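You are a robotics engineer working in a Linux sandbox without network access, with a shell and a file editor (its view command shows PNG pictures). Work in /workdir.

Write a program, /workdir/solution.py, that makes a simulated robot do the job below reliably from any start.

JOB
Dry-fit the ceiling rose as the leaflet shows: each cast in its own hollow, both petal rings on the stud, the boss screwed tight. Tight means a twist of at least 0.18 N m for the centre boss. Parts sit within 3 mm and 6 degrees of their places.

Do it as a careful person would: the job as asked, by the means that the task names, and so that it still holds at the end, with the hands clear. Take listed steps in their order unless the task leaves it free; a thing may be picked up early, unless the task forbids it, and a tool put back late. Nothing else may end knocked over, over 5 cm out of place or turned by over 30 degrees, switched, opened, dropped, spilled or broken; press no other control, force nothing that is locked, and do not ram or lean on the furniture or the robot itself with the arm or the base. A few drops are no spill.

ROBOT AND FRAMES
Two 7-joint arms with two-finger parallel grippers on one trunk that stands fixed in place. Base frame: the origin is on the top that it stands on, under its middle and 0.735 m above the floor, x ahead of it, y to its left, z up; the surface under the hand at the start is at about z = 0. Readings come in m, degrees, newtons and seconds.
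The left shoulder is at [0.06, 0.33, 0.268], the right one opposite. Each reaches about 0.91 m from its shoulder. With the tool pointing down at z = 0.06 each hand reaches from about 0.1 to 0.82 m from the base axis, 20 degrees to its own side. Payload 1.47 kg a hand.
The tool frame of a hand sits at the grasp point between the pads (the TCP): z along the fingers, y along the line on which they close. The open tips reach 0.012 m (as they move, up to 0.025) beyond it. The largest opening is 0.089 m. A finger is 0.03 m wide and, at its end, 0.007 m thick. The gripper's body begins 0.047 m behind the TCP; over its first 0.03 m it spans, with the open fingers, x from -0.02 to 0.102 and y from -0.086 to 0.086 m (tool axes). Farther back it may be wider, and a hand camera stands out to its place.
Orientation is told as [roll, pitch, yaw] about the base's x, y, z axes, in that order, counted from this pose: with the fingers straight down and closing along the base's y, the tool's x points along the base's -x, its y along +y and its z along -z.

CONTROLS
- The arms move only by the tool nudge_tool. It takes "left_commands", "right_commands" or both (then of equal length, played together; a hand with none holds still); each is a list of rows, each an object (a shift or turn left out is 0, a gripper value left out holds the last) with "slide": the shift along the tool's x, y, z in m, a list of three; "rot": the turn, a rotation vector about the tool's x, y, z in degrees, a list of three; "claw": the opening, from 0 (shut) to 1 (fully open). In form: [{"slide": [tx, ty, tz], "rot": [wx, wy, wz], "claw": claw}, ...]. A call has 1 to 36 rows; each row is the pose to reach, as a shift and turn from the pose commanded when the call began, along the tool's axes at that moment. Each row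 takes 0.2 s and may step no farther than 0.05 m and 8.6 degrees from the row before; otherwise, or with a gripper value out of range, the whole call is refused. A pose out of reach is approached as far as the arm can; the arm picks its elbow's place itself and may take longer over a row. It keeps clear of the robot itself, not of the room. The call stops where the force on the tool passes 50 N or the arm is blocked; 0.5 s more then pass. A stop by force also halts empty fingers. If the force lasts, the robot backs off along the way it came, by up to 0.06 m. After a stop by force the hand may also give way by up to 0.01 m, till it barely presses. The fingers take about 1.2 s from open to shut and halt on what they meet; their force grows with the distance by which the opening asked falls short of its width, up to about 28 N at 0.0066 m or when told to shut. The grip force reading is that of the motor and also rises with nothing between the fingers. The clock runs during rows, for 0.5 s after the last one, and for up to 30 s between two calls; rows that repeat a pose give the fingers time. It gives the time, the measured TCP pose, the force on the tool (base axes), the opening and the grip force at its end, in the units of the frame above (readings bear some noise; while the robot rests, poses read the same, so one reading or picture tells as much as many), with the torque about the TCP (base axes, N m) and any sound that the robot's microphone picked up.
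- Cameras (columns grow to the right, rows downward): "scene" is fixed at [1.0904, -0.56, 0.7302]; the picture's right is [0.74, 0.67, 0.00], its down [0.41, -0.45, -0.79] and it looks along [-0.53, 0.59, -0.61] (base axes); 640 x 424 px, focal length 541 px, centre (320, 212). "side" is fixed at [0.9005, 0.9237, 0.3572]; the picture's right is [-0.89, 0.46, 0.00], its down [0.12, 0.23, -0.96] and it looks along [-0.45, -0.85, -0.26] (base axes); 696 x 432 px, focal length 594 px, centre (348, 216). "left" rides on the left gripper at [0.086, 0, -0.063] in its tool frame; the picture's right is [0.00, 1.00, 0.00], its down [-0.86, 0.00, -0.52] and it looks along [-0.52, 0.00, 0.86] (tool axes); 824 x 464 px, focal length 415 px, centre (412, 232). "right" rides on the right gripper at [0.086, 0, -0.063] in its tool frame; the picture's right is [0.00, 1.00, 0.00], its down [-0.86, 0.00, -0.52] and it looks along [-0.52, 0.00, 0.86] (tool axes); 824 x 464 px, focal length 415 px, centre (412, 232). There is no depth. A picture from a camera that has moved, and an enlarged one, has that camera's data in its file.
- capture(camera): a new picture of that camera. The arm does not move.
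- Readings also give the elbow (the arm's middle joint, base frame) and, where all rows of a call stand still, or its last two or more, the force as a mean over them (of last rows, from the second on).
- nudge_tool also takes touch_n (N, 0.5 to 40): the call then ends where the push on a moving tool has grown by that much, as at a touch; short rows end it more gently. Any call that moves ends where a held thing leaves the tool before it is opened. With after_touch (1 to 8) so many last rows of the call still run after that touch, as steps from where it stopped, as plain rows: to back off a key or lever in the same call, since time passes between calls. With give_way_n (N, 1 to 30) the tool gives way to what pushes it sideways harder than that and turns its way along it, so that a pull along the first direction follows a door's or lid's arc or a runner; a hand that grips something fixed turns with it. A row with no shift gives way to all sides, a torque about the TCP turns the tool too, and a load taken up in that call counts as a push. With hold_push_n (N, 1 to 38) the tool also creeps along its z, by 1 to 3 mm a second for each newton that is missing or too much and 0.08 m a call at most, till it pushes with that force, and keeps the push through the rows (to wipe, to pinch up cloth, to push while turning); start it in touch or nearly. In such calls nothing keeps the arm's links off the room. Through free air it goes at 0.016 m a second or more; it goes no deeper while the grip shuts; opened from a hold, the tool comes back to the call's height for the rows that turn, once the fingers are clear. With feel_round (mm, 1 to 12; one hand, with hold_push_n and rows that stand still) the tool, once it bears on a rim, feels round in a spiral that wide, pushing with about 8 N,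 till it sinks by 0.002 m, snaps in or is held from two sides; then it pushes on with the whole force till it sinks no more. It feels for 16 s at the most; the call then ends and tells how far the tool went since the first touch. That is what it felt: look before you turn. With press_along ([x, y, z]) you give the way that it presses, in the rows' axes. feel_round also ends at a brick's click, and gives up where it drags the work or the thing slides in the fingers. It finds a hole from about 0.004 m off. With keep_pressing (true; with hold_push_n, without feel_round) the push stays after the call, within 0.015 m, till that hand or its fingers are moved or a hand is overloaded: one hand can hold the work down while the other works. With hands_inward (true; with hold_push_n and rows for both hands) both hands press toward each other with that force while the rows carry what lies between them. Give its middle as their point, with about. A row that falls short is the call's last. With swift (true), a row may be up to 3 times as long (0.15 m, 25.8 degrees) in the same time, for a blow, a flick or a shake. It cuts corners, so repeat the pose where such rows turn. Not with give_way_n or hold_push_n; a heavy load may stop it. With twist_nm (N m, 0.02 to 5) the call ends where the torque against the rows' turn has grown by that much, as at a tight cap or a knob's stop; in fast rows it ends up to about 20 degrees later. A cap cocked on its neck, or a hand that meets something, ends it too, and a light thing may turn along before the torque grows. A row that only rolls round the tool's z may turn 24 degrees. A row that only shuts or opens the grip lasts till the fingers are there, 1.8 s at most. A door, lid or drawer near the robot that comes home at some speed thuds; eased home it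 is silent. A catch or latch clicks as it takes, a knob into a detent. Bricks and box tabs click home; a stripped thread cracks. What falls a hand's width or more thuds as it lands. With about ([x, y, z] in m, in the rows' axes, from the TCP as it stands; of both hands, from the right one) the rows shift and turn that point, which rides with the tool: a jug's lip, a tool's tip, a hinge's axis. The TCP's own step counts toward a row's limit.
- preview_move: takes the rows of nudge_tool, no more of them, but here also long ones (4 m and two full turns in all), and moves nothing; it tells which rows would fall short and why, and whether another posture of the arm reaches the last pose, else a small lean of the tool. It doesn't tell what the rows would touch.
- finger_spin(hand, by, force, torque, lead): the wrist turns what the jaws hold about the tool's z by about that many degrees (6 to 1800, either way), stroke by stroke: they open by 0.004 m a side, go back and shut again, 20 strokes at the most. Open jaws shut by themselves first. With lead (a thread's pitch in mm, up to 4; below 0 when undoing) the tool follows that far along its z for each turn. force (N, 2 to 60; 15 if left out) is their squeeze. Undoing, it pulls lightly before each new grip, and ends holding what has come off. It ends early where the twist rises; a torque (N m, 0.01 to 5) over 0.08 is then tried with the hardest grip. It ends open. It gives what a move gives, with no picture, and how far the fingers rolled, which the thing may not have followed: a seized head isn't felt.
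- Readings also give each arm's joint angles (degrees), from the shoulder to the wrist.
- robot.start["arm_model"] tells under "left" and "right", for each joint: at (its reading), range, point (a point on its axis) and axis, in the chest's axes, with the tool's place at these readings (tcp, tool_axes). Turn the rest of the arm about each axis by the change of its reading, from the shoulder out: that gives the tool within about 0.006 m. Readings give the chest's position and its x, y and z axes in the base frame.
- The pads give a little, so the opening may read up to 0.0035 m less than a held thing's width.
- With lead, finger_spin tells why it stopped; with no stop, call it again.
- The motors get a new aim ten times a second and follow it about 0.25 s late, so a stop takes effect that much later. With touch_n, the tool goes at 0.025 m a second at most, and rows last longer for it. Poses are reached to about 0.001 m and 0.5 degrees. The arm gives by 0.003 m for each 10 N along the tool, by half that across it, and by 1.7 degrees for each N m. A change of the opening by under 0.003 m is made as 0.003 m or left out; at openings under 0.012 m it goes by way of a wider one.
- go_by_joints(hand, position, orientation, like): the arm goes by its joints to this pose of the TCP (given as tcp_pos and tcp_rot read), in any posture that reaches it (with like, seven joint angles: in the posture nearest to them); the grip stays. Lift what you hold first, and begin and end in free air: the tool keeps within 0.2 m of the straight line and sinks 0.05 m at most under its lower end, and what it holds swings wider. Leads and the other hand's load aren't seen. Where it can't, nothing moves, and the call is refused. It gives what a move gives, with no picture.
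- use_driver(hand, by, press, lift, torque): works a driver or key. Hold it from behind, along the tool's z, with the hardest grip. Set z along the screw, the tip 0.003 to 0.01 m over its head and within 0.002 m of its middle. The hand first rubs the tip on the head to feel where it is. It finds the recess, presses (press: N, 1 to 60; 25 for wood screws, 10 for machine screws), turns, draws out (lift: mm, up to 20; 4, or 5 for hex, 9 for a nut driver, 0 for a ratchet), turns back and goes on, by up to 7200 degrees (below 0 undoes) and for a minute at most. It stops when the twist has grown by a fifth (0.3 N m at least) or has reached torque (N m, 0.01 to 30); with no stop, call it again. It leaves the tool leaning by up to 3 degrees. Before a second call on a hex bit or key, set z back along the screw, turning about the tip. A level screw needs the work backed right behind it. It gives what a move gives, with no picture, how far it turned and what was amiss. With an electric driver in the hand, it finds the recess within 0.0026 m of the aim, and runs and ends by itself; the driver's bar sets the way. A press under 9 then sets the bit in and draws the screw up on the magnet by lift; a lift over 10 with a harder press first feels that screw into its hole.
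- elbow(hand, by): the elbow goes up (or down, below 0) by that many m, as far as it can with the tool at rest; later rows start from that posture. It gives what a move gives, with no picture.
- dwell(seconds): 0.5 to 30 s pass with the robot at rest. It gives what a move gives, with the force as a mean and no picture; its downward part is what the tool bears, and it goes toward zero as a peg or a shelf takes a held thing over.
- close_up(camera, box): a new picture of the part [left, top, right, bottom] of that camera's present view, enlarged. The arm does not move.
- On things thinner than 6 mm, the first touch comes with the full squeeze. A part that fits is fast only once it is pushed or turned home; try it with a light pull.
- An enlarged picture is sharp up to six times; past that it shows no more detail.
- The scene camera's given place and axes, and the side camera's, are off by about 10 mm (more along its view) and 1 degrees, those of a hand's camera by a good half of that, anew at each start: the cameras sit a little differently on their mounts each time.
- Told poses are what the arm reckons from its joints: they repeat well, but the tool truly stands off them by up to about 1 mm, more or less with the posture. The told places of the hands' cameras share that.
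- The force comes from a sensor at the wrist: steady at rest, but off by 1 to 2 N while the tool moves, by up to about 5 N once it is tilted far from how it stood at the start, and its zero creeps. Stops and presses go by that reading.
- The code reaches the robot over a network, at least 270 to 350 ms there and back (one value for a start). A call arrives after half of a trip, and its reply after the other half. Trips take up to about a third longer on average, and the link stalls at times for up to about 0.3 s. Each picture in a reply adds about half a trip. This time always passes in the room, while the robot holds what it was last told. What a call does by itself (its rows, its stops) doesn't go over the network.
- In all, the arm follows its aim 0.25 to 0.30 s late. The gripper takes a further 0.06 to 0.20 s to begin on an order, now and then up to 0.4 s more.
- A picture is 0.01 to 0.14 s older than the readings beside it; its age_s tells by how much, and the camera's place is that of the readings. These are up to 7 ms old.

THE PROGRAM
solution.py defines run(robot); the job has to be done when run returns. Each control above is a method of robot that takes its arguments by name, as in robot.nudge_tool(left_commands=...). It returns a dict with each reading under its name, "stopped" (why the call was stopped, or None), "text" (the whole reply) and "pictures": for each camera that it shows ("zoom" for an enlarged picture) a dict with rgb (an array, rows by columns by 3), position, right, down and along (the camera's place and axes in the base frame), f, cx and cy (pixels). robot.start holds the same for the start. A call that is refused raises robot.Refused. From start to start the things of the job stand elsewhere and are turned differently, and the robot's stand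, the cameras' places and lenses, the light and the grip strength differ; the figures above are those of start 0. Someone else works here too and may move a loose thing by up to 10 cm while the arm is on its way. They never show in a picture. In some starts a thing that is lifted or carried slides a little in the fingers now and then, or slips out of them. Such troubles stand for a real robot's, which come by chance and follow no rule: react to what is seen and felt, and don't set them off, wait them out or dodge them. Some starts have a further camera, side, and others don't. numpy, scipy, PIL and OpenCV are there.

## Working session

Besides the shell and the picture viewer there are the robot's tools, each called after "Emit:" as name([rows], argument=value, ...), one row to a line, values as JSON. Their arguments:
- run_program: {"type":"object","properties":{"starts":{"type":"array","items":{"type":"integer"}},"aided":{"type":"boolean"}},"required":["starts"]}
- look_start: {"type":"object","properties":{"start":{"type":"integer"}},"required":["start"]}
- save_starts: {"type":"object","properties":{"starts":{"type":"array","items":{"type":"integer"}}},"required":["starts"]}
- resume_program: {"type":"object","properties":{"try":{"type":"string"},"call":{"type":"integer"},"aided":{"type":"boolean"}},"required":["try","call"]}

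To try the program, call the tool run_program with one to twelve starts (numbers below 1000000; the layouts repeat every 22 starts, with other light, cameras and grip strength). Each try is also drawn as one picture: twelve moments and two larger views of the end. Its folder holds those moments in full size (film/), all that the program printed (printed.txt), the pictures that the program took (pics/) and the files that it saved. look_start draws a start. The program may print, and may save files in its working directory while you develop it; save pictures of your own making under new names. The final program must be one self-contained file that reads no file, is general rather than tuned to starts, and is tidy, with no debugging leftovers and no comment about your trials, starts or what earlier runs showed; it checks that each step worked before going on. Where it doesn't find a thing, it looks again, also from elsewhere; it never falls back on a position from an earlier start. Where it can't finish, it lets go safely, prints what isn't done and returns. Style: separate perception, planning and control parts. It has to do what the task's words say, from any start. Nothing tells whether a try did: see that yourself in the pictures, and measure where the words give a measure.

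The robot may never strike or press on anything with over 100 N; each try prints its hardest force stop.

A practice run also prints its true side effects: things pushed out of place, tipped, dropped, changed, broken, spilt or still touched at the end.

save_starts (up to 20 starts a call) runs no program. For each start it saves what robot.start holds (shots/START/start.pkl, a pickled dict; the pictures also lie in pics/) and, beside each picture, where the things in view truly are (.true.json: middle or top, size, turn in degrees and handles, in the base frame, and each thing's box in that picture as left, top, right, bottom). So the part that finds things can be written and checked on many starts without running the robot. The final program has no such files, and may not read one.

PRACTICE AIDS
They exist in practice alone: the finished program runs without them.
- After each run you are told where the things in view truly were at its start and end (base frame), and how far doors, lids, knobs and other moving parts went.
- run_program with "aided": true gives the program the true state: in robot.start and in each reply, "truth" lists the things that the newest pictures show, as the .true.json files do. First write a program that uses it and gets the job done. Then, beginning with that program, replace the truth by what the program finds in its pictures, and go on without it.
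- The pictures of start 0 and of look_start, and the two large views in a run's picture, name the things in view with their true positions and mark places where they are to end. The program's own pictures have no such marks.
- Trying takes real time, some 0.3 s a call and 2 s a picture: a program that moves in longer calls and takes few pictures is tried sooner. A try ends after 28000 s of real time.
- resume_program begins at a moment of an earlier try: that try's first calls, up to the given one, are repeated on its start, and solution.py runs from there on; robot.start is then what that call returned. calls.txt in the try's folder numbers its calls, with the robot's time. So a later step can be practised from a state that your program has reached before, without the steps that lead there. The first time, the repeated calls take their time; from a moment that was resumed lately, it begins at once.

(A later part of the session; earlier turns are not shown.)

```bash
cd /workdir; ls; ls runs | tail -20; wc -l src/*; cat lg
```

```text
__pycache__
build.py
dev
lg
lst.py
mont.py
ortho.py
pics
runs
shots
solution.py
src
start0
view
026_start16
026_start17
026_start3
026_start4
026_start5
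026_start9
027_start6
028_start18
029_start11
029_start14
029_start19
029_start20
029_start21
029_start6
030_start23
030_start25
030_start26
030_start29
030_start31
030_start32
   123 src/a_geometry.py
   256 src/b_shapes.py
   200 src/c_vision.py
   161 src/d_bench.py
   345 src/e_parts.py
   100 src/f_kinematics.py
   312 src/g_paths.py
   260 src/h_grasps.py
   102 src/j_control.py
   423 src/k_job.py
  2282 total
#!/bin/bash
f=runs/$1/log.txt; [ -f $f ] || f=$(ls runs/$1*/log.txt | head -1)
grep -v '   #' $f | grep -v "${2:-XXXX}" | cut -c1-${3:-170}
```

```bash
cd /workdir; cat src/k_job*
```

```text
# ======================================================================================
# The job
# ======================================================================================

TIGHT = 0.26  # N m, with a margin over the 0.18 that the boss needs
STROKE = 150
STUD_SEARCH = at_height(np.vstack([(0, 0), circle(1.6 * MM, 6), circle(3.1 * MM, 11)]), 0)


@dataclass
class Load:
    """A part in a hand, with its pose in the tool's frame."""
    hand: str
    part: Part
    width: float


class Job:
    def __init__(self, robot):
        self.hands = Hands(robot)
        self.bench = None
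        self.active = None
        self.load = None
        self.failed_grips = []
        self.searches = 0
        self.surveyed = self.tight = self.inspected = False

    def reach(self, hand):
        """What the arm can do once the other one, if it is at work, has made way."""
        other = other_hand(hand)
        other_joints = self.hands.joints(other)
        if self.active == other:
            other_joints = Reach(self.bench, other, other_joints, self.hands.joints(hand)).parked()
        return Reach(self.bench, hand, self.hands.joints(hand), other_joints)

    def go(self, hand, goal):
        """Bring an arm to a posture through free air."""
        if self.active == other_hand(hand):
            self.go(self.active, self.reach(self.active).parked())
        self.active, barred = hand, []
        for _ in range(4):
            path = Router(self.reach(hand), self.hands.opening(hand), self.load and self.load.part).route(goal, barred)
            if path is None:
                break
            for joints in path:
                start = self.hands.joints(hand)
                try:
                    stop = self.hands.go(hand, joints)
                except Hitch:
                    barred.append((start, joints))
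                    break
                self.check_load()
                if stop:
                    raise Hitch(f"the {hand} arm was stopped: {stop}")
            else:
                return
        raise Hitch(f"the {hand} arm found no way")

    def look_from(self, hand, postures):
        """A view from the first of these postures that the arm gets to, or None."""
        for joints in postures[:3]:
            try:
                self.go(hand, joints)
                return self.hands.look(hand)
            except Hitch:
                continue
        return None

    def views_from(self, postures, count):
        """So many views, each from the best of the postures after the views before it; by either hand."""
        views = []
        for hand in (self.active, other_hand(self.active)):
            while len(views) < count and (view := self.look_from(hand, postures(self.reach(hand), views))):
                views.append(view)
        return views

    def calibrate(self, hand):
        """Learn the hand camera's true mount, and the plate's place, from views of the plate."""
        tried, sights = [], []
        while len(sights) < 4 and len(tried) < 8:
            view = self.look_from(hand, plate_views(self.reach(hand), tried))
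            if view is None:
                break
            tried.append(view)
            fit = find_plate(view, self.bench.plate, 0.06)
            if fit is not None:
                sights.append((view, fit))
        if len(sights) < 3:
            raise Hitch(f"the {hand} camera did not get to see the plate")
        self.hands.mount_error[hand], self.bench.plate = calibrate_camera(sights)
        for view in tried:
            view.pose = view.told @ self.hands.mount_error[hand]
        return tried

    def first_look(self):
        """The bench roughly, and the view, from the first camera that shows the plate."""
        for camera in ("scene", "scene", "side", *HANDS):
            with contextlib.suppress(Hitch):
                view = self.hands.look(camera)
                if bench := first_impression(view):
                    return bench, view
        raise Hitch("the plate is not to be seen")

    def get_bearings(self):
        """Find the fixtures, calibrate both hands' cameras and list the parts."""
        bench, overview = self.first_look()
        self.bench, rough_plate = bench, bench.plate
        first = min(HANDS, key=lambda hand: np.linalg.norm(self.hands.tool(hand)[:2, 3] - bench.plate[:2, 3]))
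        views = self.calibrate(first)
        correction = bench.plate @ inverse(rough_plate)
        overview.pose, bench.leaflet = correction @ overview.pose, correction @ bench.leaflet
        bench.mat, bench.doubt = find_mat(views, bench.plate), 0.02
        facing = self.look_from(first, leaflet_views(self.reach(first)))
        bench.leaflet = find_leaflet([*views, facing or overview], bench.mat)
        bench.doubt = 0.003
        self.survey(0.06, views + self.calibrate(other_hand(first)))
        self.surveyed = True

    def survey(self, border, views=()):
        """Look over the mat and a border round it, and list the loose parts anew.
        While some are missing, look closer at the white spots that remain."""
        bench, views = self.bench, list(views)
        reaches = [self.reach(self.active), self.reach(other_hand(self.active))]
        for hand, joints in plan_survey(reaches, survey_points(bench, border), [view.pose for view in views]):
            views += filter(None, [self.look_from(hand, [joints])])
        bench.mat = find_mat(views, bench.plate)
        bench.parts = [part for part in bench.parts if bench.over_plate(part.middle)]
        spots = [spot for spot in notice_parts(bench, views) if not bench.over_plate(spot.place)]
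        for _ in range(5):
            left_over = unexplained(bench, spots)
            log('SURVEY', len(bench.trusted()), len(bench.parts), [(spot.place[:2].round(2).tolist(), round(float(spot.sharpness), 2)) for spot in left_over[:3]])
            if not left_over or len(bench.trusted()) == PART_COUNT:
                break
            place = left_over[0].place
            self.look_round(place)
            spots = [spot for spot in spots if np.linalg.norm(spot.place - place) > 0.03]

    def inspect_plate(self):
        review_plate(self.bench, self.views_from(plate_views, 3), self.tight)

    def look_round(self, place):
        """Look at a place from several sides, and list the parts there anew."""
        bench = self.bench
        self.hands.set_opening(self.active, FULL_OPENING)
        if bench.over_plate(place):
            self.inspect_plate()
        else:
            views = self.views_from(lambda reach, earlier: spot_views(reach, place, earlier), 2)
            bench.parts = [part for part in bench.parts
                           if part.seat is not None or np.linalg.norm(part.middle - place) > 0.03]
            notice_parts(bench, views)

    def search(self, shape):
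        """Look again for a kind of part that is missing or seems out of reach, each time more widely."""
        self.searches += 1
        log('SEARCH', shape.name, self.searches)
        if self.searches % 2:
            for part in self.bench.loose(shape):
                if part.score < 0.6 or not self.bench.lacks(shape):
                    self.look_round(part.middle)
            self.inspect_plate()
        else:
            self.survey(0.03 * self.searches)

    def choose(self, shape, view):
        """A part of this kind, and how to pick it and where to take it; first of all one in the view."""
        bench = self.bench
        parts = sorted(bench.loose(shape), key=lambda part: (
            part.sighting is not view, not bench.over_plate(part.middle), -part.score * odds_of(part.pose) ** 3))
        parts = parts[:len(bench.free_seats(shape))]
        transfers = Transfers(bench, [self.reach(hand) for hand in HANDS], self.failed_grips)
        for planner, part in itertools.product((transfers.to_seat, transfers.to_mat), parts):
            if plan := planner(part):
                return part, *plan
        return None

    def line_up(self, shape):
        """Bring a hand over a part, till the plan from a close look at it begins where the hand is.
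        Return that plan, or None if a part is missing or out of reach."""
        hands, bench, view = self.hands, self.bench, None
        for _ in range(8):
            if bench.lacks(shape) or not (plan := self.choose(shape, view)):
                break
            part, pick, drop = plan
            log('PLAN', shape.name, part.middle, 'tilt %.0f sc %.2f' % (tilt_of(part.pose), part.score), pick.hand, 'tilts %.0f %.0f' % (tool_tilt(pick.tool(part)), tool_tilt(drop.pose @ pick.grip)), 'seat', drop.seat, 'open %.3f' % pick.opening)
            hands.set_opening(pick.hand, pick.opening)
            if part.sighting is view and close_poses(backed(pick.tool(part), APPROACH), hands.tool(pick.hand), 0.012, 9):
                return part, pick, drop
            self.go(pick.hand, pick.joints)
            view = hands.look(pick.hand)
            seen = refit(bench, part, [view])
            log('SEEN', seen.middle - part.middle, 'tilt %.1f sc %.2f' % (tilt_of(seen.pose), seen.score)); mark(view, seen)
            bench.parts = bench.others(part) + [seen] * bool(seen.score > 0.5)
            notice_parts(bench, [view])
            if not any(other.sighting is view for other in bench.loose(shape)):
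                self.look_round(part.middle)
        return None

    def pick_up(self, part, pick):
        """Take the part and raise it."""
        hands, hand, tool = self.hands, pick.hand, pick.tool(part)
        self.failed_grips.append(tool)
        start = backed(tool, APPROACH)
        stop = hands.move(hand, [start, tool], touch_n=5)
        expected = Part(part.shape, inverse(hands.tool(hand)) @ part.pose)
        seen = None if stop else sight_held(expected, hands.look(hand), (2, 2, 0.3, 1, 1, 4))
        if seen: log('BETWEEN', tw(expected.pose, seen.pose), 'sc %.2f' % seen.score, 'arrival', hands.tool(hand)[:3, 3] - tool[:3, 3]); mark(None, Part(part.shape, hands.tool(hand) @ seen.pose))
        if stop or seen.score < 0.45 or np.linalg.norm(seen.middle - expected.middle) > 3.5 * MM:
            hands.move(hand, [start])
            raise Hitch(f"the {part.shape.name} was not between the fingers", part.middle)
        hands.shut(hand)
        if not hands.holds(hand, pick.width):
            hands.set_opening(hand, pick.opening)
            hands.move(hand, [start])
            raise Hitch(f"the fingers missed the {part.shape.name}", part.middle)
        self.bench.parts.remove(part)
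        self.failed_grips.pop()
        # The closing fingers centre the part and square it.
        held = Part(part.shape, inverse(pick.grip))
        offset = apply(inverse(hands.tool(hand)) @ tool, held.middle[None])[0] - held.middle
        self.load = Load(hand, Part(part.shape, shifted(held.pose, offset * (1, 0, 1))), pick.width)
        stop = hands.shift(hand, LIFT * EZ, touch_n=15)
        self.check_load()
        if stop:
            hands.move(hand, [tool])
            self.let_go()
            raise Hitch(f"the {part.shape.name} would not come up", part.middle)

    def check_load(self):
        load = self.load
        if load and not self.hands.holds(load.hand, load.width):
            self.load = None
            raise Hitch(f"the {load.part.shape.name} slipped out of the fingers", self.hands.tool(load.hand)[:3, 3])

    def let_go(self):
        load, self.load = self.load, None
        self.hands.set_opening(load.hand, load.width + RELEASE_SPARE)
        self.hands.move(load.hand, [backed(self.hands.aim(load.hand), APPROACH)])

    def put_on_mat(self, drop):
        hands, hand, held = self.hands, self.load.hand, self.load.part
        self.go(hand, drop.joints)
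        goal = drop.pose @ inverse(held.pose)
        hands.move(hand, [shifted(goal, 12 * MM * EZ)], touch_n=4) or hands.move(hand, [goal], MM, touch_n=4)
        self.let_go()
        self.look_round(apply(drop.pose, held.shape.middle[None])[0])

    def aim(self, drop):
        """The tool's pose that seats its load, from a look at both load and plate."""
        hands, load, bench = self.hands, self.load, self.bench
        view = hands.look(load.hand)
        held = sight_held(load.part, view)
        plate = sight_plate(bench, view, [Part(held.shape, view.tool @ held.pose)])
        log('HOVER plate', None if plate is None else tw(bench.plate, plate), 'held', tw(load.part.pose, held.pose), '%.2f' % held.score); mark(view, Part(held.shape, view.tool @ held.pose), plate)
        if plate is None:
            raise Hitch("the plate is not where it was", bench.plate[:3, 3])
        if held.score < 0.4:
            raise Hitch(f"the {held.shape.name} has slid in the fingers")
        goal = plate @ inverse(bench.plate) @ drop.pose @ inverse(held.pose)
        drop.pose = levelled(plate, PLATE_TOP) @ inverse(bench.plate) @ drop.pose
        bench.move_plate(plate)
        return goal

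    def lower_into_seat(self, drop):
        """Bring the load down into its hollow or onto the stud, if need be by feel."""
        hands, hand, shape = self.hands, self.load.hand, self.load.part.shape
        self.go(hand, drop.joints)
        goal, entry = self.aim(drop), entry_depth(shape)
        goal = INJECT(goal)

        def short():
            self.check_load()
            return hands.tool(hand)[2, 3] - goal[2, 3]

        for offset in STUD_SEARCH if on_stud(shape) else STUD_SEARCH[:1]:
            raised = shifted(hands.aim(hand), max(0, entry + 3 * MM - short()) * EZ)
            hands.move(hand, [raised, shifted(goal, offset + (entry + 3 * MM) * EZ)])
            hands.move(hand, [shifted(goal, offset - 3 * MM * EZ)], max(MM, entry / 25), touch_n=7 if on_stud(shape) else 4)
            log('DOWN short %.1f' % (short() * 1000), 'lateral', (hands.tool(hand)[:3, 3] - goal[:3, 3]) @ goal[:3, :2] * 1000)
            if short() < entry - 2.5 * MM:
                break
        for radius in (0.8 * MM, 1.5 * MM, 2.2 * MM):
            if 2 * MM < short() < entry + 2.5 * MM:
                hands.rub_round(hand, radius)
                log('FELT short %.1f' % (short() * 1000), 'lateral', (hands.tool(hand)[:3, 3] - goal[:3, 3]) @ goal[:3, :2] * 1000)
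        if short() > 3.5 * MM:
            raise Hitch(f"the {shape.name} would not go home")

    def seen_home(self, part):
        """Whether the hand's camera, over a part that it has just left, shows it in its seat."""
        views = tied_to_plate(self.bench, [self.hands.look(self.active)], [part])
        return bool(views) and sits_home(self.bench, part, views, in_shade=True)

    def put_in_seat(self, drop):
        shape = self.load.part.shape
        self.lower_into_seat(drop)
        self.let_go()
        part = Part(shape, drop.pose, seat=drop.seat)
        if not self.seen_home(part):
            raise Hitch(f"the {shape.name} is not seen in its seat", part.middle)
        self.bench.parts.append(part)

    def tighten(self):
        """Screw the boss down in strokes that keep the wrist near the middle of its range."""
        hands, bench = self.hands, self.bench
        boss = next(part for part in bench.seated() if part.shape is BOSS)
        postures = {hand: screwing_posture(self.reach(hand), boss.pose) for hand in (self.active, other_hand(self.active))}
        hand = max(postures, key=lambda hand: postures[hand][1])
        self.go(hand, postures[hand][0])
        hands.set_opening(hand, 2 * BOSS.high[0] + 16 * MM)
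        plate = sight_plate(bench, hands.look(hand))
        if plate is None:
            raise Hitch("the plate is not where it was", bench.plate[:3, 3])
        offset = (plate @ inverse(bench.plate) @ boss.pose)[:3, 3] - boss.pose[:3, 3]
        bench.move_plate(plate)

        def round_boss():
            return shifted(screwing_pose(boss.pose, yaw_of(hands.aim(hand)) + 180), offset[2] * EZ)

        stop = hands.move(hand, [backed(round_boss(), APPROACH), round_boss()], touch_n=5)
        lowest = bench.seat_pose(BOSS, 0)[2, 3] - THREAD_TURNS * THREAD_PITCH
        for _ in range(2 * THREAD_TURNS * 360 // STROKE):
            if stop:
                break
            hands.wind_back(hand, STROKE / 2)
            hands.move(hand, [round_boss()])
            degrees, stop = hands.spin(hand, STROKE, TIGHT)
            boss.pose[2, 3] = max(boss.pose[2, 3] - degrees / 360 * THREAD_PITCH, lowest)
            log('SPIN', degrees, stop)
        hands.move(hand, [backed(hands.aim(hand), APPROACH)])
        if not stop or "torque" not in stop:
            raise Hitch("the boss would not get tight", boss.middle)
        boss.pose[2, 3] = lowest
        if not self.seen_home(boss):
            raise Hitch("the boss is not seen down on the rings", boss.middle)
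        self.tight = True

    def transfer(self, part, pick, drop):
        self.pick_up(part, pick)
        if drop.seat is None:
            self.put_on_mat(drop)
        else:
            self.put_in_seat(drop)

    def put_aside(self):
        """Raise the load and set it down on a free place of the mat."""
        hands, hand, held = self.hands, self.load.hand, self.load.part
        hands.shift(hand, max(0, 0.075 - hands.tool(hand)[2, 3]) * EZ)
        grip = Grips(inverse(held.pose)[None], np.array([self.load.width]), np.zeros(1))
        part = Part(held.shape, hands.tool(hand) @ held.pose)
        for _, drop, _ in Transfers(self.bench, []).rests(self.reach(hand), part, grip, self.bench.parts):
            return self.put_on_mat(drop)
        raise Hitch(f"no place to put the {held.shape.name} down")

    def recover(self, hitch):
        self.check_load()
        if self.load:
            self.put_aside()
        if hitch.place is not None:
            self.look_round(hitch.place * (1, 1, 0) + 0.02 * EZ)

    def take_step(self):
        """Do the next thing that is to be done."""
        if not self.surveyed:
            self.get_bearings()
        elif shape := self.bench.next_shape():
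            if plan := self.line_up(shape):
                self.transfer(*plan)
            else:
                self.search(shape)
        elif not self.tight:
            self.tighten()
        else:
            self.inspect_plate()
            self.inspected = self.bench.next_shape() is None

    def left_to_do(self):
        if not self.surveyed:
            return ["the plate and the parts were not found"]
        undone = [f"{len(seats)} x {shape.name} not in place" for shape in SEATS if (seats := self.bench.free_seats(shape))]
        undone += ["the boss is not tight"] * (not self.tight)
        return undone or ["the last look at the rose"] * (not self.inspected)

    def assemble(self):
        """Work through the steps, for as long as they get on."""
        hitch, most_seated, tries = None, 0, 0
        while self.left_to_do() and tries < 16:
            try:
                if hitch:
                    self.recover(hitch)
                hitch = None
                if self.surveyed: checkpoint(self)
                self.take_step()
            except Hitch as new_hitch:
                print(f"Hitch: {new_hitch}")
                log('HITCH', new_hitch)
                hitch = new_hitch
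            tries += 1
            if self.surveyed and len(self.bench.seated()) > most_seated:
                most_seated, tries, self.searches = len(self.bench.seated()), 0, 0

    def finish(self):
        """Let go of any load where it is borne, and take the hands clear."""
        with contextlib.suppress(Hitch):
            self.check_load()
            if self.load:
                self.put_aside()
        with contextlib.suppress(Hitch):
            if self.load:
                self.hands.shift(self.load.hand, -self.hands.tool(self.load.hand)[2, 3] * EZ, touch_n=4)
                self.let_go()
            if self.active:
                self.go(self.active, self.reach(self.active).parked())


def run(robot):
    job = Job(robot)
    job.assemble()
    job.finish()
    undone = job.left_to_do()
    print("Not done: " + "; ".join(undone) if undone else "Done: the rose is fitted and the boss is tight.")
```

```bash
cd /workdir; cat src/a_geometry* src/b_shapes* 
```

```text
"""Dry-fit a ceiling rose in the leaflet's order: broad leaves, slim leaves, flowers and beaded
borders into their hollows, the large and the small petal ring onto the stud, and the boss tight.

The file has five parts: geometry and the things' shapes, perception, planning, control, the job.
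Lengths are in metres and angles in degrees; a pose is a 4 x 4 matrix in the base frame.
"""
import contextlib
import functools
import itertools
from dataclasses import dataclass, field, replace

import cv2
import numpy as np
from scipy.optimize import least_squares
from scipy.sparse.csgraph import dijkstra
from scipy.spatial.transform import Rotation

# ======================================================================================
# Geometry
# ======================================================================================

MM = 0.001
EX, EY, EZ = np.eye(3)
HANDS = ("left", "right")


class Hitch(Exception):
    """A step did not work as planned, and maybe a place needs another look."""

    def __init__(self, what, place=None):
        super().__init__(what)
        self.place = place


def unit(v):
    return v / np.maximum(np.linalg.norm(v, axis=-1, keepdims=True), 1e-12)


def turn(axis, degrees):
    """Rotation matrices about one axis, for one angle or an array of them."""
    x, y, z = axis
    cross = np.array([[0, -z, y], [z, 0, -x], [-y, x, 0]])
    angle = np.radians(np.asarray(degrees, float))[..., None, None]
    return np.eye(3) + np.sin(angle) * cross + (1 - np.cos(angle)) * (cross @ cross)


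def make_pose(position=(0, 0, 0), rotation=np.eye(3)):
    position, rotation = np.asarray(position, float), np.asarray(rotation, float)
    pose = np.zeros(np.broadcast_shapes(position.shape[:-1], rotation.shape[:-2]) + (4, 4))
    pose[..., :3, :3], pose[..., :3, 3], pose[..., 3, 3] = rotation, position, 1
    return pose


def flat_pose(x, y, z, yaw):
    return make_pose(np.stack(np.broadcast_arrays(x, y, z), -1), turn(EZ, yaw))


def inverse(pose):
    back = np.swapaxes(pose[..., :3, :3], -1, -2)
    return make_pose(-(back @ pose[..., :3, 3:])[..., 0], back)


def apply(pose, points):
    """Points (n x 3) carried by a pose, or by each of a stack of poses."""
    return points @ np.swapaxes(pose[..., :3, :3], -1, -2) + pose[..., None, :3, 3]


def shifted(pose, shift):
    moved = np.array(pose)
    moved[..., :3, 3] += shift
    return moved


def twisted(pose, twist, pivot):
    """The pose after a small motion: a shift, and a turn (radians) about the pivot."""
    rotation = Rotation.from_rotvec(twist[3:]).as_matrix()
    return make_pose(pivot + twist[:3] - rotation @ pivot, rotation) @ pose


def rotation_vector(rotation):
    return Rotation.from_matrix(rotation).as_rotvec()


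def angle_between(a, b):
    return np.degrees(np.arccos(np.clip(np.sum(unit(a) * unit(b), -1), -1, 1)))


def tilt_of(pose):
    return angle_between(pose[..., :3, 2], EZ)


def yaw_of(pose):
    return np.degrees(np.arctan2(pose[..., 1, 0], pose[..., 0, 0]))


def close_poses(poses, pose, distance, degrees):
    """Whether poses lie within a distance and a turn of a pose."""
    cosine = (np.sum(poses[..., :3, :3] * pose[:3, :3], (-1, -2)) - 1) / 2
    return (np.linalg.norm(poses[..., :3, 3] - pose[:3, 3], axis=-1) < distance) & (cosine > np.cos(np.radians(degrees)))


def arc(radius, degrees):
    angle = np.radians(degrees)
    return radius * np.stack([np.cos(angle), np.sin(angle)], -1)


def circle(radius, count=36):
    return arc(radius, np.arange(count) * 360 / count)


def at_height(outline, z):
    return np.c_[outline, np.broadcast_to(z, len(outline))]


def box_corners(low, high):
    return np.array(list(itertools.product(*zip(low, high))), float)


def box_distance(points, low, high):
    """Signed distance of points from a box along the axes."""
    outside = np.maximum(np.asarray(low) - points, points - np.asarray(high))
    return np.linalg.norm(np.maximum(outside, 0), axis=-1) + np.minimum(outside.max(-1), 0)



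# ======================================================================================
# The things' shapes (drawn in millimetres)
# ======================================================================================

MAT_TOP = 9 * MM
PLATE_TOP = 26 * MM
PLATE_RADIUS = 155 * MM
HOLLOW_DEPTH = 5 * MM
STUD_HEIGHT = 40 * MM
THREAD_PITCH = 1 * MM
THREAD_TURNS = 4
MAT_SIZE = np.array([0.36, 0.90])
LEAFLET_SIZE = np.array([0.30, 0.41])
LEAFLET_LEAN = 30


def along_segments(starts, ends, spacing):
    """Points spread over segments, the segments' directions there, and their numbers."""
    counts = np.maximum(1, np.round(np.linalg.norm(ends - starts, axis=1) / spacing)).astype(int)
    which = np.repeat(np.arange(len(starts)), counts)
    share = np.concatenate([(np.arange(count) + 0.5) / count for count in counts])
    steps = (ends - starts)[which]
    return starts[which] + share[:, None] * steps, unit(steps), which


@dataclass
class Edges:
    """Edge points of a thing in its own frame. Contrast is positive where the side to the
    left of the tangent is the brighter one, and near 0 where that can't be foretold."""
    points: np.ndarray
    tangents: np.ndarray
    contrast: np.ndarray
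    trust: np.ndarray


class Sheet:
    """A flat thing, told from what is round it by a tint (weights of red, green and blue)."""

    def __init__(self, outlines, tint, spacing):
        corners = [at_height(outline, 0) for outline in outlines]
        ahead = [np.roll(outline, -1, 0) for outline in corners]
        self.points, self.tangents, _ = along_segments(np.vstack(corners), np.vstack(ahead), spacing)
        self.inward = np.cross(EZ, self.tangents)
        self.tint = np.array(tint, np.float32)
        self.middle = np.zeros(3)

    def edges(self, pose, eye):
        ones = np.ones(len(self.points))
        return Edges(self.points, self.tangents, ones, ones)


class Solid:
    """A white part, made of lofts: stacks of (outline, height). Its body is known exactly,
    its relief roughly. It stands on z = 0 and points along x."""

    CELL = 0.4 * MM
    STEPS = np.array([1, 1.8, 2.8, 4, 5.5, 7, 9, 12, 15, 19, 24, 30, 38]) * MM
    tint = None

    def __init__(self, name, body, relief=(), hole=0, grip_lines=(), wall=14, petals=0):
        self.name, self.wall, self.petals = name, wall * MM, petals
        self.grip_lines = [(np.array([x, y, 0]) * MM, way, width * MM) for x, y, way, width in grip_lines]
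        self.is_round = not grip_lines
        self.likenesses = (petals or 12) if self.is_round else 1  # turns in which it sits alike
        self.slides = [np.eye(4)]  # moves that leave it looking much the same
        lofts = [np.array([at_height(*level) for level in loft]) * MM for loft in (body, *relief)]
        self.corners = np.vstack([loft.reshape(-1, 3) for loft in lofts])
        self.low, self.high = self.corners.min(0), self.corners.max(0)
        self.middle = (self.low + self.high) / 2
        self.radius = np.linalg.norm(self.corners - self.middle, axis=1).max()
        self._draw_heights(lofts, hole)
        table = [self._loft_edges(loft, 0.3 if k else 1.0) for k, loft in enumerate(lofts)]
        table[1:] = [rows[rows[:, 2] > rows[0, 2] + 0.5 * MM] for rows in table[1:]]
        if hole:
            bore = np.array([at_height(circle(hole * MM, 16)[::-1], z) for z in (0, self.high[2])])
            table.append(self._loft_edges(bore, 1.0))
        table = np.vstack(table)
        self.points, self.tangents, self.left, self.right = np.split(table[:, :12], 4, axis=1)
        self.trust = table[:, 12]
        self.crease = (angle_between(self.left, self.right) > 60) & (self.trust == 1)
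        self.skin, self.skin_normals = self._spread_over_skin()
        self.petal_rings = [(share * self.high[0], self.high[2] - 1.5 * MM) for share in (0.5, 0.6, 0.7)]
        outside = np.vstack([self.points, self.corners])
        self.shell = outside[np.unique(np.round(outside / (7 * MM)), axis=0, return_index=True)[1]]

    @staticmethod
    def _loft_edges(rings, trust):
        """Rows of point, tangent, the normals of the faces left and right of it, and trust."""
        ahead = np.roll(rings, -1, 1)
        walls = unit(np.cross(ahead[1:] - rings[:-1], rings[1:] - ahead[:-1]))
        cap = np.broadcast_to(EZ, walls[:1].shape)
        starts, ends, left, right = (np.concatenate(pieces).reshape(-1, 3) for pieces in (
            (rings, rings[:-1]), (ahead, rings[1:]),
            (walls, cap, np.roll(walls, 1, 1)), (-cap, walls, walls)))
        points, tangents, which = along_segments(starts, ends, 2 * MM)
        return np.c_[points, tangents, left[which], right[which], np.full(len(points), trust)]

    def _cells(self, xy):
        return (xy - self.low[:2]) / self.CELL + 3

    def _draw_heights(self, lofts, hole):
        self.heights = np.zeros((self._cells(self.high[:2])[::-1] + 4).astype(int), np.float32)
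        slices = [a + (b - a) * share for loft in lofts for a, b in zip(loft, loft[1:])
                  for share in np.linspace(0, 1, 7)]
        slices.sort(key=lambda ring: ring[0, 2])
        for ring in slices + [at_height(circle(hole * MM), 0)] * bool(hole):
            outline = np.round(self._cells(ring[:, :2]) * 16).astype(np.int32)
            cv2.fillPoly(self.heights, [outline], float(ring[0, 2]), shift=4)
        self.core = cv2.erode(self.heights, np.ones((5, 5))) - 0.4 * MM

    def _spread_over_skin(self):
        """Points all over the surface, with normals as long as the areas that they stand for."""
        stride = int(np.sqrt(np.count_nonzero(self.heights) / 70))
        inside = (self.heights > 0).astype(np.float32)
        smooth = cv2.blur(self.heights, (stride, stride)) / (cv2.blur(inside, (stride, stride)) + 1e-6)
        slope_y, slope_x = np.gradient(smooth, self.CELL)
        rows, columns = (stride * k + stride // 2 for k in np.nonzero(inside[stride // 2::stride, stride // 2::stride]))
        xy = (np.c_[columns, rows] - 3) * self.CELL + self.low[:2]
        area = (stride * self.CELL) ** 2
        tops = np.c_[-slope_x[rows, columns], -slope_y[rows, columns], np.ones(len(xy))] * area
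        foot = np.flatnonzero((self.points[:, 2] == 0) & (self.trust == 1))
        length = np.linalg.norm(np.diff(self.points[foot], axis=0), axis=1).clip(0, 4 * MM).mean()
        foot = foot[::2]
        sides = self.left[foot] * length * self.wall
        points = [at_height(xy, self.heights[rows, columns]), at_height(xy, 0),
                  self.points[foot] + 0.25 * self.wall * EZ, self.points[foot] + 0.75 * self.wall * EZ]
        return np.vstack(points), np.vstack([tops, np.tile(-EZ * area, (len(xy), 1)), sides, sides])

    def _meets_itself(self, points, directions):
        probes = points[:, None] + directions[:, None] * self.STEPS[:, None]
        cells = np.round(self._cells(probes[..., :2])).astype(int)
        rows, columns = self.core.shape
        roof = self.core[cells[..., 1].clip(0, rows - 1), cells[..., 0].clip(0, columns - 1)]
        return ((probes[..., 2] > 0.4 * MM) & (probes[..., 2] < roof)).any(1)

    def edges(self, pose, eye):
        """The outline and the creases that show from the eye, lit from above.
        Of a part that is down in a hollow, the plate hides the foot."""
        to_eye = unit(pose[:3, :3].T @ (eye - pose[:3, 3]) - self.points)
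        left, right = (np.sum(face * to_eye, 1) > 0 for face in (self.left, self.right))
        k = np.flatnonzero((left != right) | (left & right & self.crease))
        hidden = self._meets_itself(self.points[k], to_eye[k])
        hidden |= (left != right)[k] & self._meets_itself(self.points[k], -to_eye[k])
        k = k[~hidden]
        light = [faces[k] * np.clip(1.4 * normals[k] @ pose[2, :3], 0, 1)
                 for faces, normals in ((left, self.left), (right, self.right))]
        sunk = abs(pose[2, 3] - PLATE_TOP + HOLLOW_DEPTH) < 2.4 * MM and pose[2, 2] > 0.998
        points = np.maximum(self.points[k], (-1, -1, sunk * HOLLOW_DEPTH))
        return Edges(points, self.tangents[k], light[0] - light[1], self.trust[k])

    def lowest(self, rotation):
        """How far the part reaches below its origin in these attitudes."""
        return (rotation[..., 2, :] @ self.corners.T).min(-1)


class InShade:
    """A part in the hand's shadow, which leaves open which side of an edge is the brighter."""
    tint = None

    def __init__(self, shape):
        self.shape, self.middle = shape, shape.middle

    def edges(self, pose, eye):
        edges = self.shape.edges(pose, eye)
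        return replace(edges, contrast=0 * edges.contrast, trust=3 * edges.trust)


def leaf_outline(xs, half_widths):
    side = np.c_[xs, half_widths]
    return np.vstack([side * [1, -1], side[::-1]])


def band_outline(inner, outer, half_angle):
    angles = np.linspace(-half_angle, half_angle, 17)
    return np.vstack([arc(outer, angles), arc(inner, angles[::-1])])


def turned_shape(profile, count=36, centre=(0, 0)):
    return [(circle(radius, count) + centre, z) for radius, z in profile]


def leaf(name, outline, pillow, grip_x):
    length, width = np.ptp(outline, axis=0)
    relief = [(outline * scale, z) for *scale, z in pillow]
    return Solid(name, [(outline, 0), (outline, 14)], [relief],
                 grip_lines=[(grip_x, 0, 90, width), (0, 0, 0, length)])


def petal_ring(name, radius, hub, petals):
    relief = turned_shape([(radius - 1.5, 8), (radius - 4, 10.5), (0.68 * radius, 12), (hub, 12)])
    return Solid(name, turned_shape([(radius, 0), (radius, 8)], 48),
                 [relief, turned_shape([(hub, 11), (hub, 13)], 24)], hole=3.6, wall=8, petals=petals)


def beaded_border():
    outline = band_outline(126, 144, 32) - (135, 0)
    bead = [(5.8, 14), (5.1, 17), (3.3, 19), (1, 20)]
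    beads = [turned_shape(bead, 10, centre - (135, 0)) for centre in arc(135, (np.arange(12) - 5.5) * 64 / 12)]
    lines = [(*(arc(134.55, angle) - (135, 0)), angle, 18.9) for angle in (0, -8, 8, -16, 16, -25, 25)]
    border = Solid("beaded border", [(outline, 0), (outline, 14)], beads, grip_lines=lines)
    border.slides = [flat_pose(*(arc(135 * MM, angle) - (135 * MM, 0)), 0, angle) for angle in (0, -3, 3, -6, 6)]
    border.trust *= np.where(border.trust < 1, 0.4, np.where(np.abs(border.tangents[:, 0]) > 0.8, 4, 1))
    return border


BROAD_LEAF = leaf("broad leaf", leaf_outline([-37, -29.8, -10.4, 5.8, 22.4, 37], [7.5, 11.4, 19.3, 21, 15.1, 2.2]),
                  [(1, 1, 14), (0.92, 0.78, 17), (0.55, 0.4, 20)], 2)
SLIM_LEAF = leaf("slim leaf", leaf_outline([-26, -20.5, -7.4, 4.2, 16, 26], [3.8, 5.9, 9.66, 10.5, 7.5, 1.1]),
                 [(1, 1, 14), (0.86, 0.8, 17.5), (0.45, 0.5, 20.3)], 1)
FLOWER = Solid("flower", turned_shape([(15, 0), (15, 14)]),
               [turned_shape([(14, 14), (12.5, 16.3), (9, 18), (2, 19)], 24)], petals=6)
BORDER = beaded_border()
LARGE_RING = petal_ring("large petal ring", 29, 12.2, 12)
SMALL_RING = petal_ring("small petal ring", 20, 8.4, 8)
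BOSS_PROFILE = np.array([(13.1, 0), (13.7, 3), (13.6, 13), (12.7, 18), (10, 23), (6.5, 27), (3.5, 29), (0.5, 30)])
BOSS = Solid("boss", turned_shape(BOSS_PROFILE, 24), wall=17)
BOSS_FLANK = MM * np.array([at_height(circle(np.interp(z, BOSS_PROFILE[:, 1], BOSS_PROFILE[:, 0]), 48), z)
                            for z in np.linspace(2, 26, 14)])

QUARTERS = np.arange(4) * 90
SEATS = {  # in the plate's frame, in the order of the leaflet's steps
    BROAD_LEAF: flat_pose(*arc(76 * MM, QUARTERS).T, -HOLLOW_DEPTH, QUARTERS),
    SLIM_LEAF: flat_pose(*arc(73 * MM, QUARTERS + 45).T, -HOLLOW_DEPTH, QUARTERS + 45),
    FLOWER: flat_pose(*arc(131 * MM, QUARTERS + 45).T, -HOLLOW_DEPTH, QUARTERS + 45),
    BORDER: flat_pose(*arc(135 * MM, QUARTERS).T, -HOLLOW_DEPTH, QUARTERS),
    LARGE_RING: flat_pose(0, 0, 1 * MM, 0)[None],
    SMALL_RING: flat_pose(0, 0, 15 * MM, 0)[None],
    BOSS: flat_pose(0, 0, 29 * MM + THREAD_TURNS * THREAD_PITCH, 0)[None],  # where it meets the thread
}
PART_COUNT = sum(map(len, SEATS.values()))


def on_stud(shape):
    return len(SEATS[shape]) == 1


def plate_sheet():
    hollows = [
        (leaf_outline([38.2, 48.8, 65, 82, 99, 113.6], [7.9, 13.5, 20, 21.8, 15.7, 2.6]), 0),
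        (leaf_outline([46.2, 56.8, 65.7, 77.2, 89.3, 99.5], [4.5, 8, 10.5, 11.3, 8.2, 1.5]), 45),
        (circle(15.8, 24) + (131, 0), 45),
        (band_outline(125.2, 144.8, 32.32), 0)]
    outlines = [outline[::-1] @ turn(EZ, angle + quarter)[:2, :2].T * MM
                for outline, angle in hollows for quarter in QUARTERS]
    return Sheet([circle(PLATE_RADIUS, 120), *outlines], (-0.3, 0, 1), 6 * MM)


def rectangle(size):
    return np.array([[-1, -1], [1, -1], [1, 1], [-1, 1]]) * size / 2


PLATE = plate_sheet()
MAT = Sheet([rectangle(MAT_SIZE)[::-1]], (1, 0, -0.7), 12 * MM)
LEAFLET = Sheet([rectangle(LEAFLET_SIZE)], (-0.3, 0, 1), 8 * MM)
```

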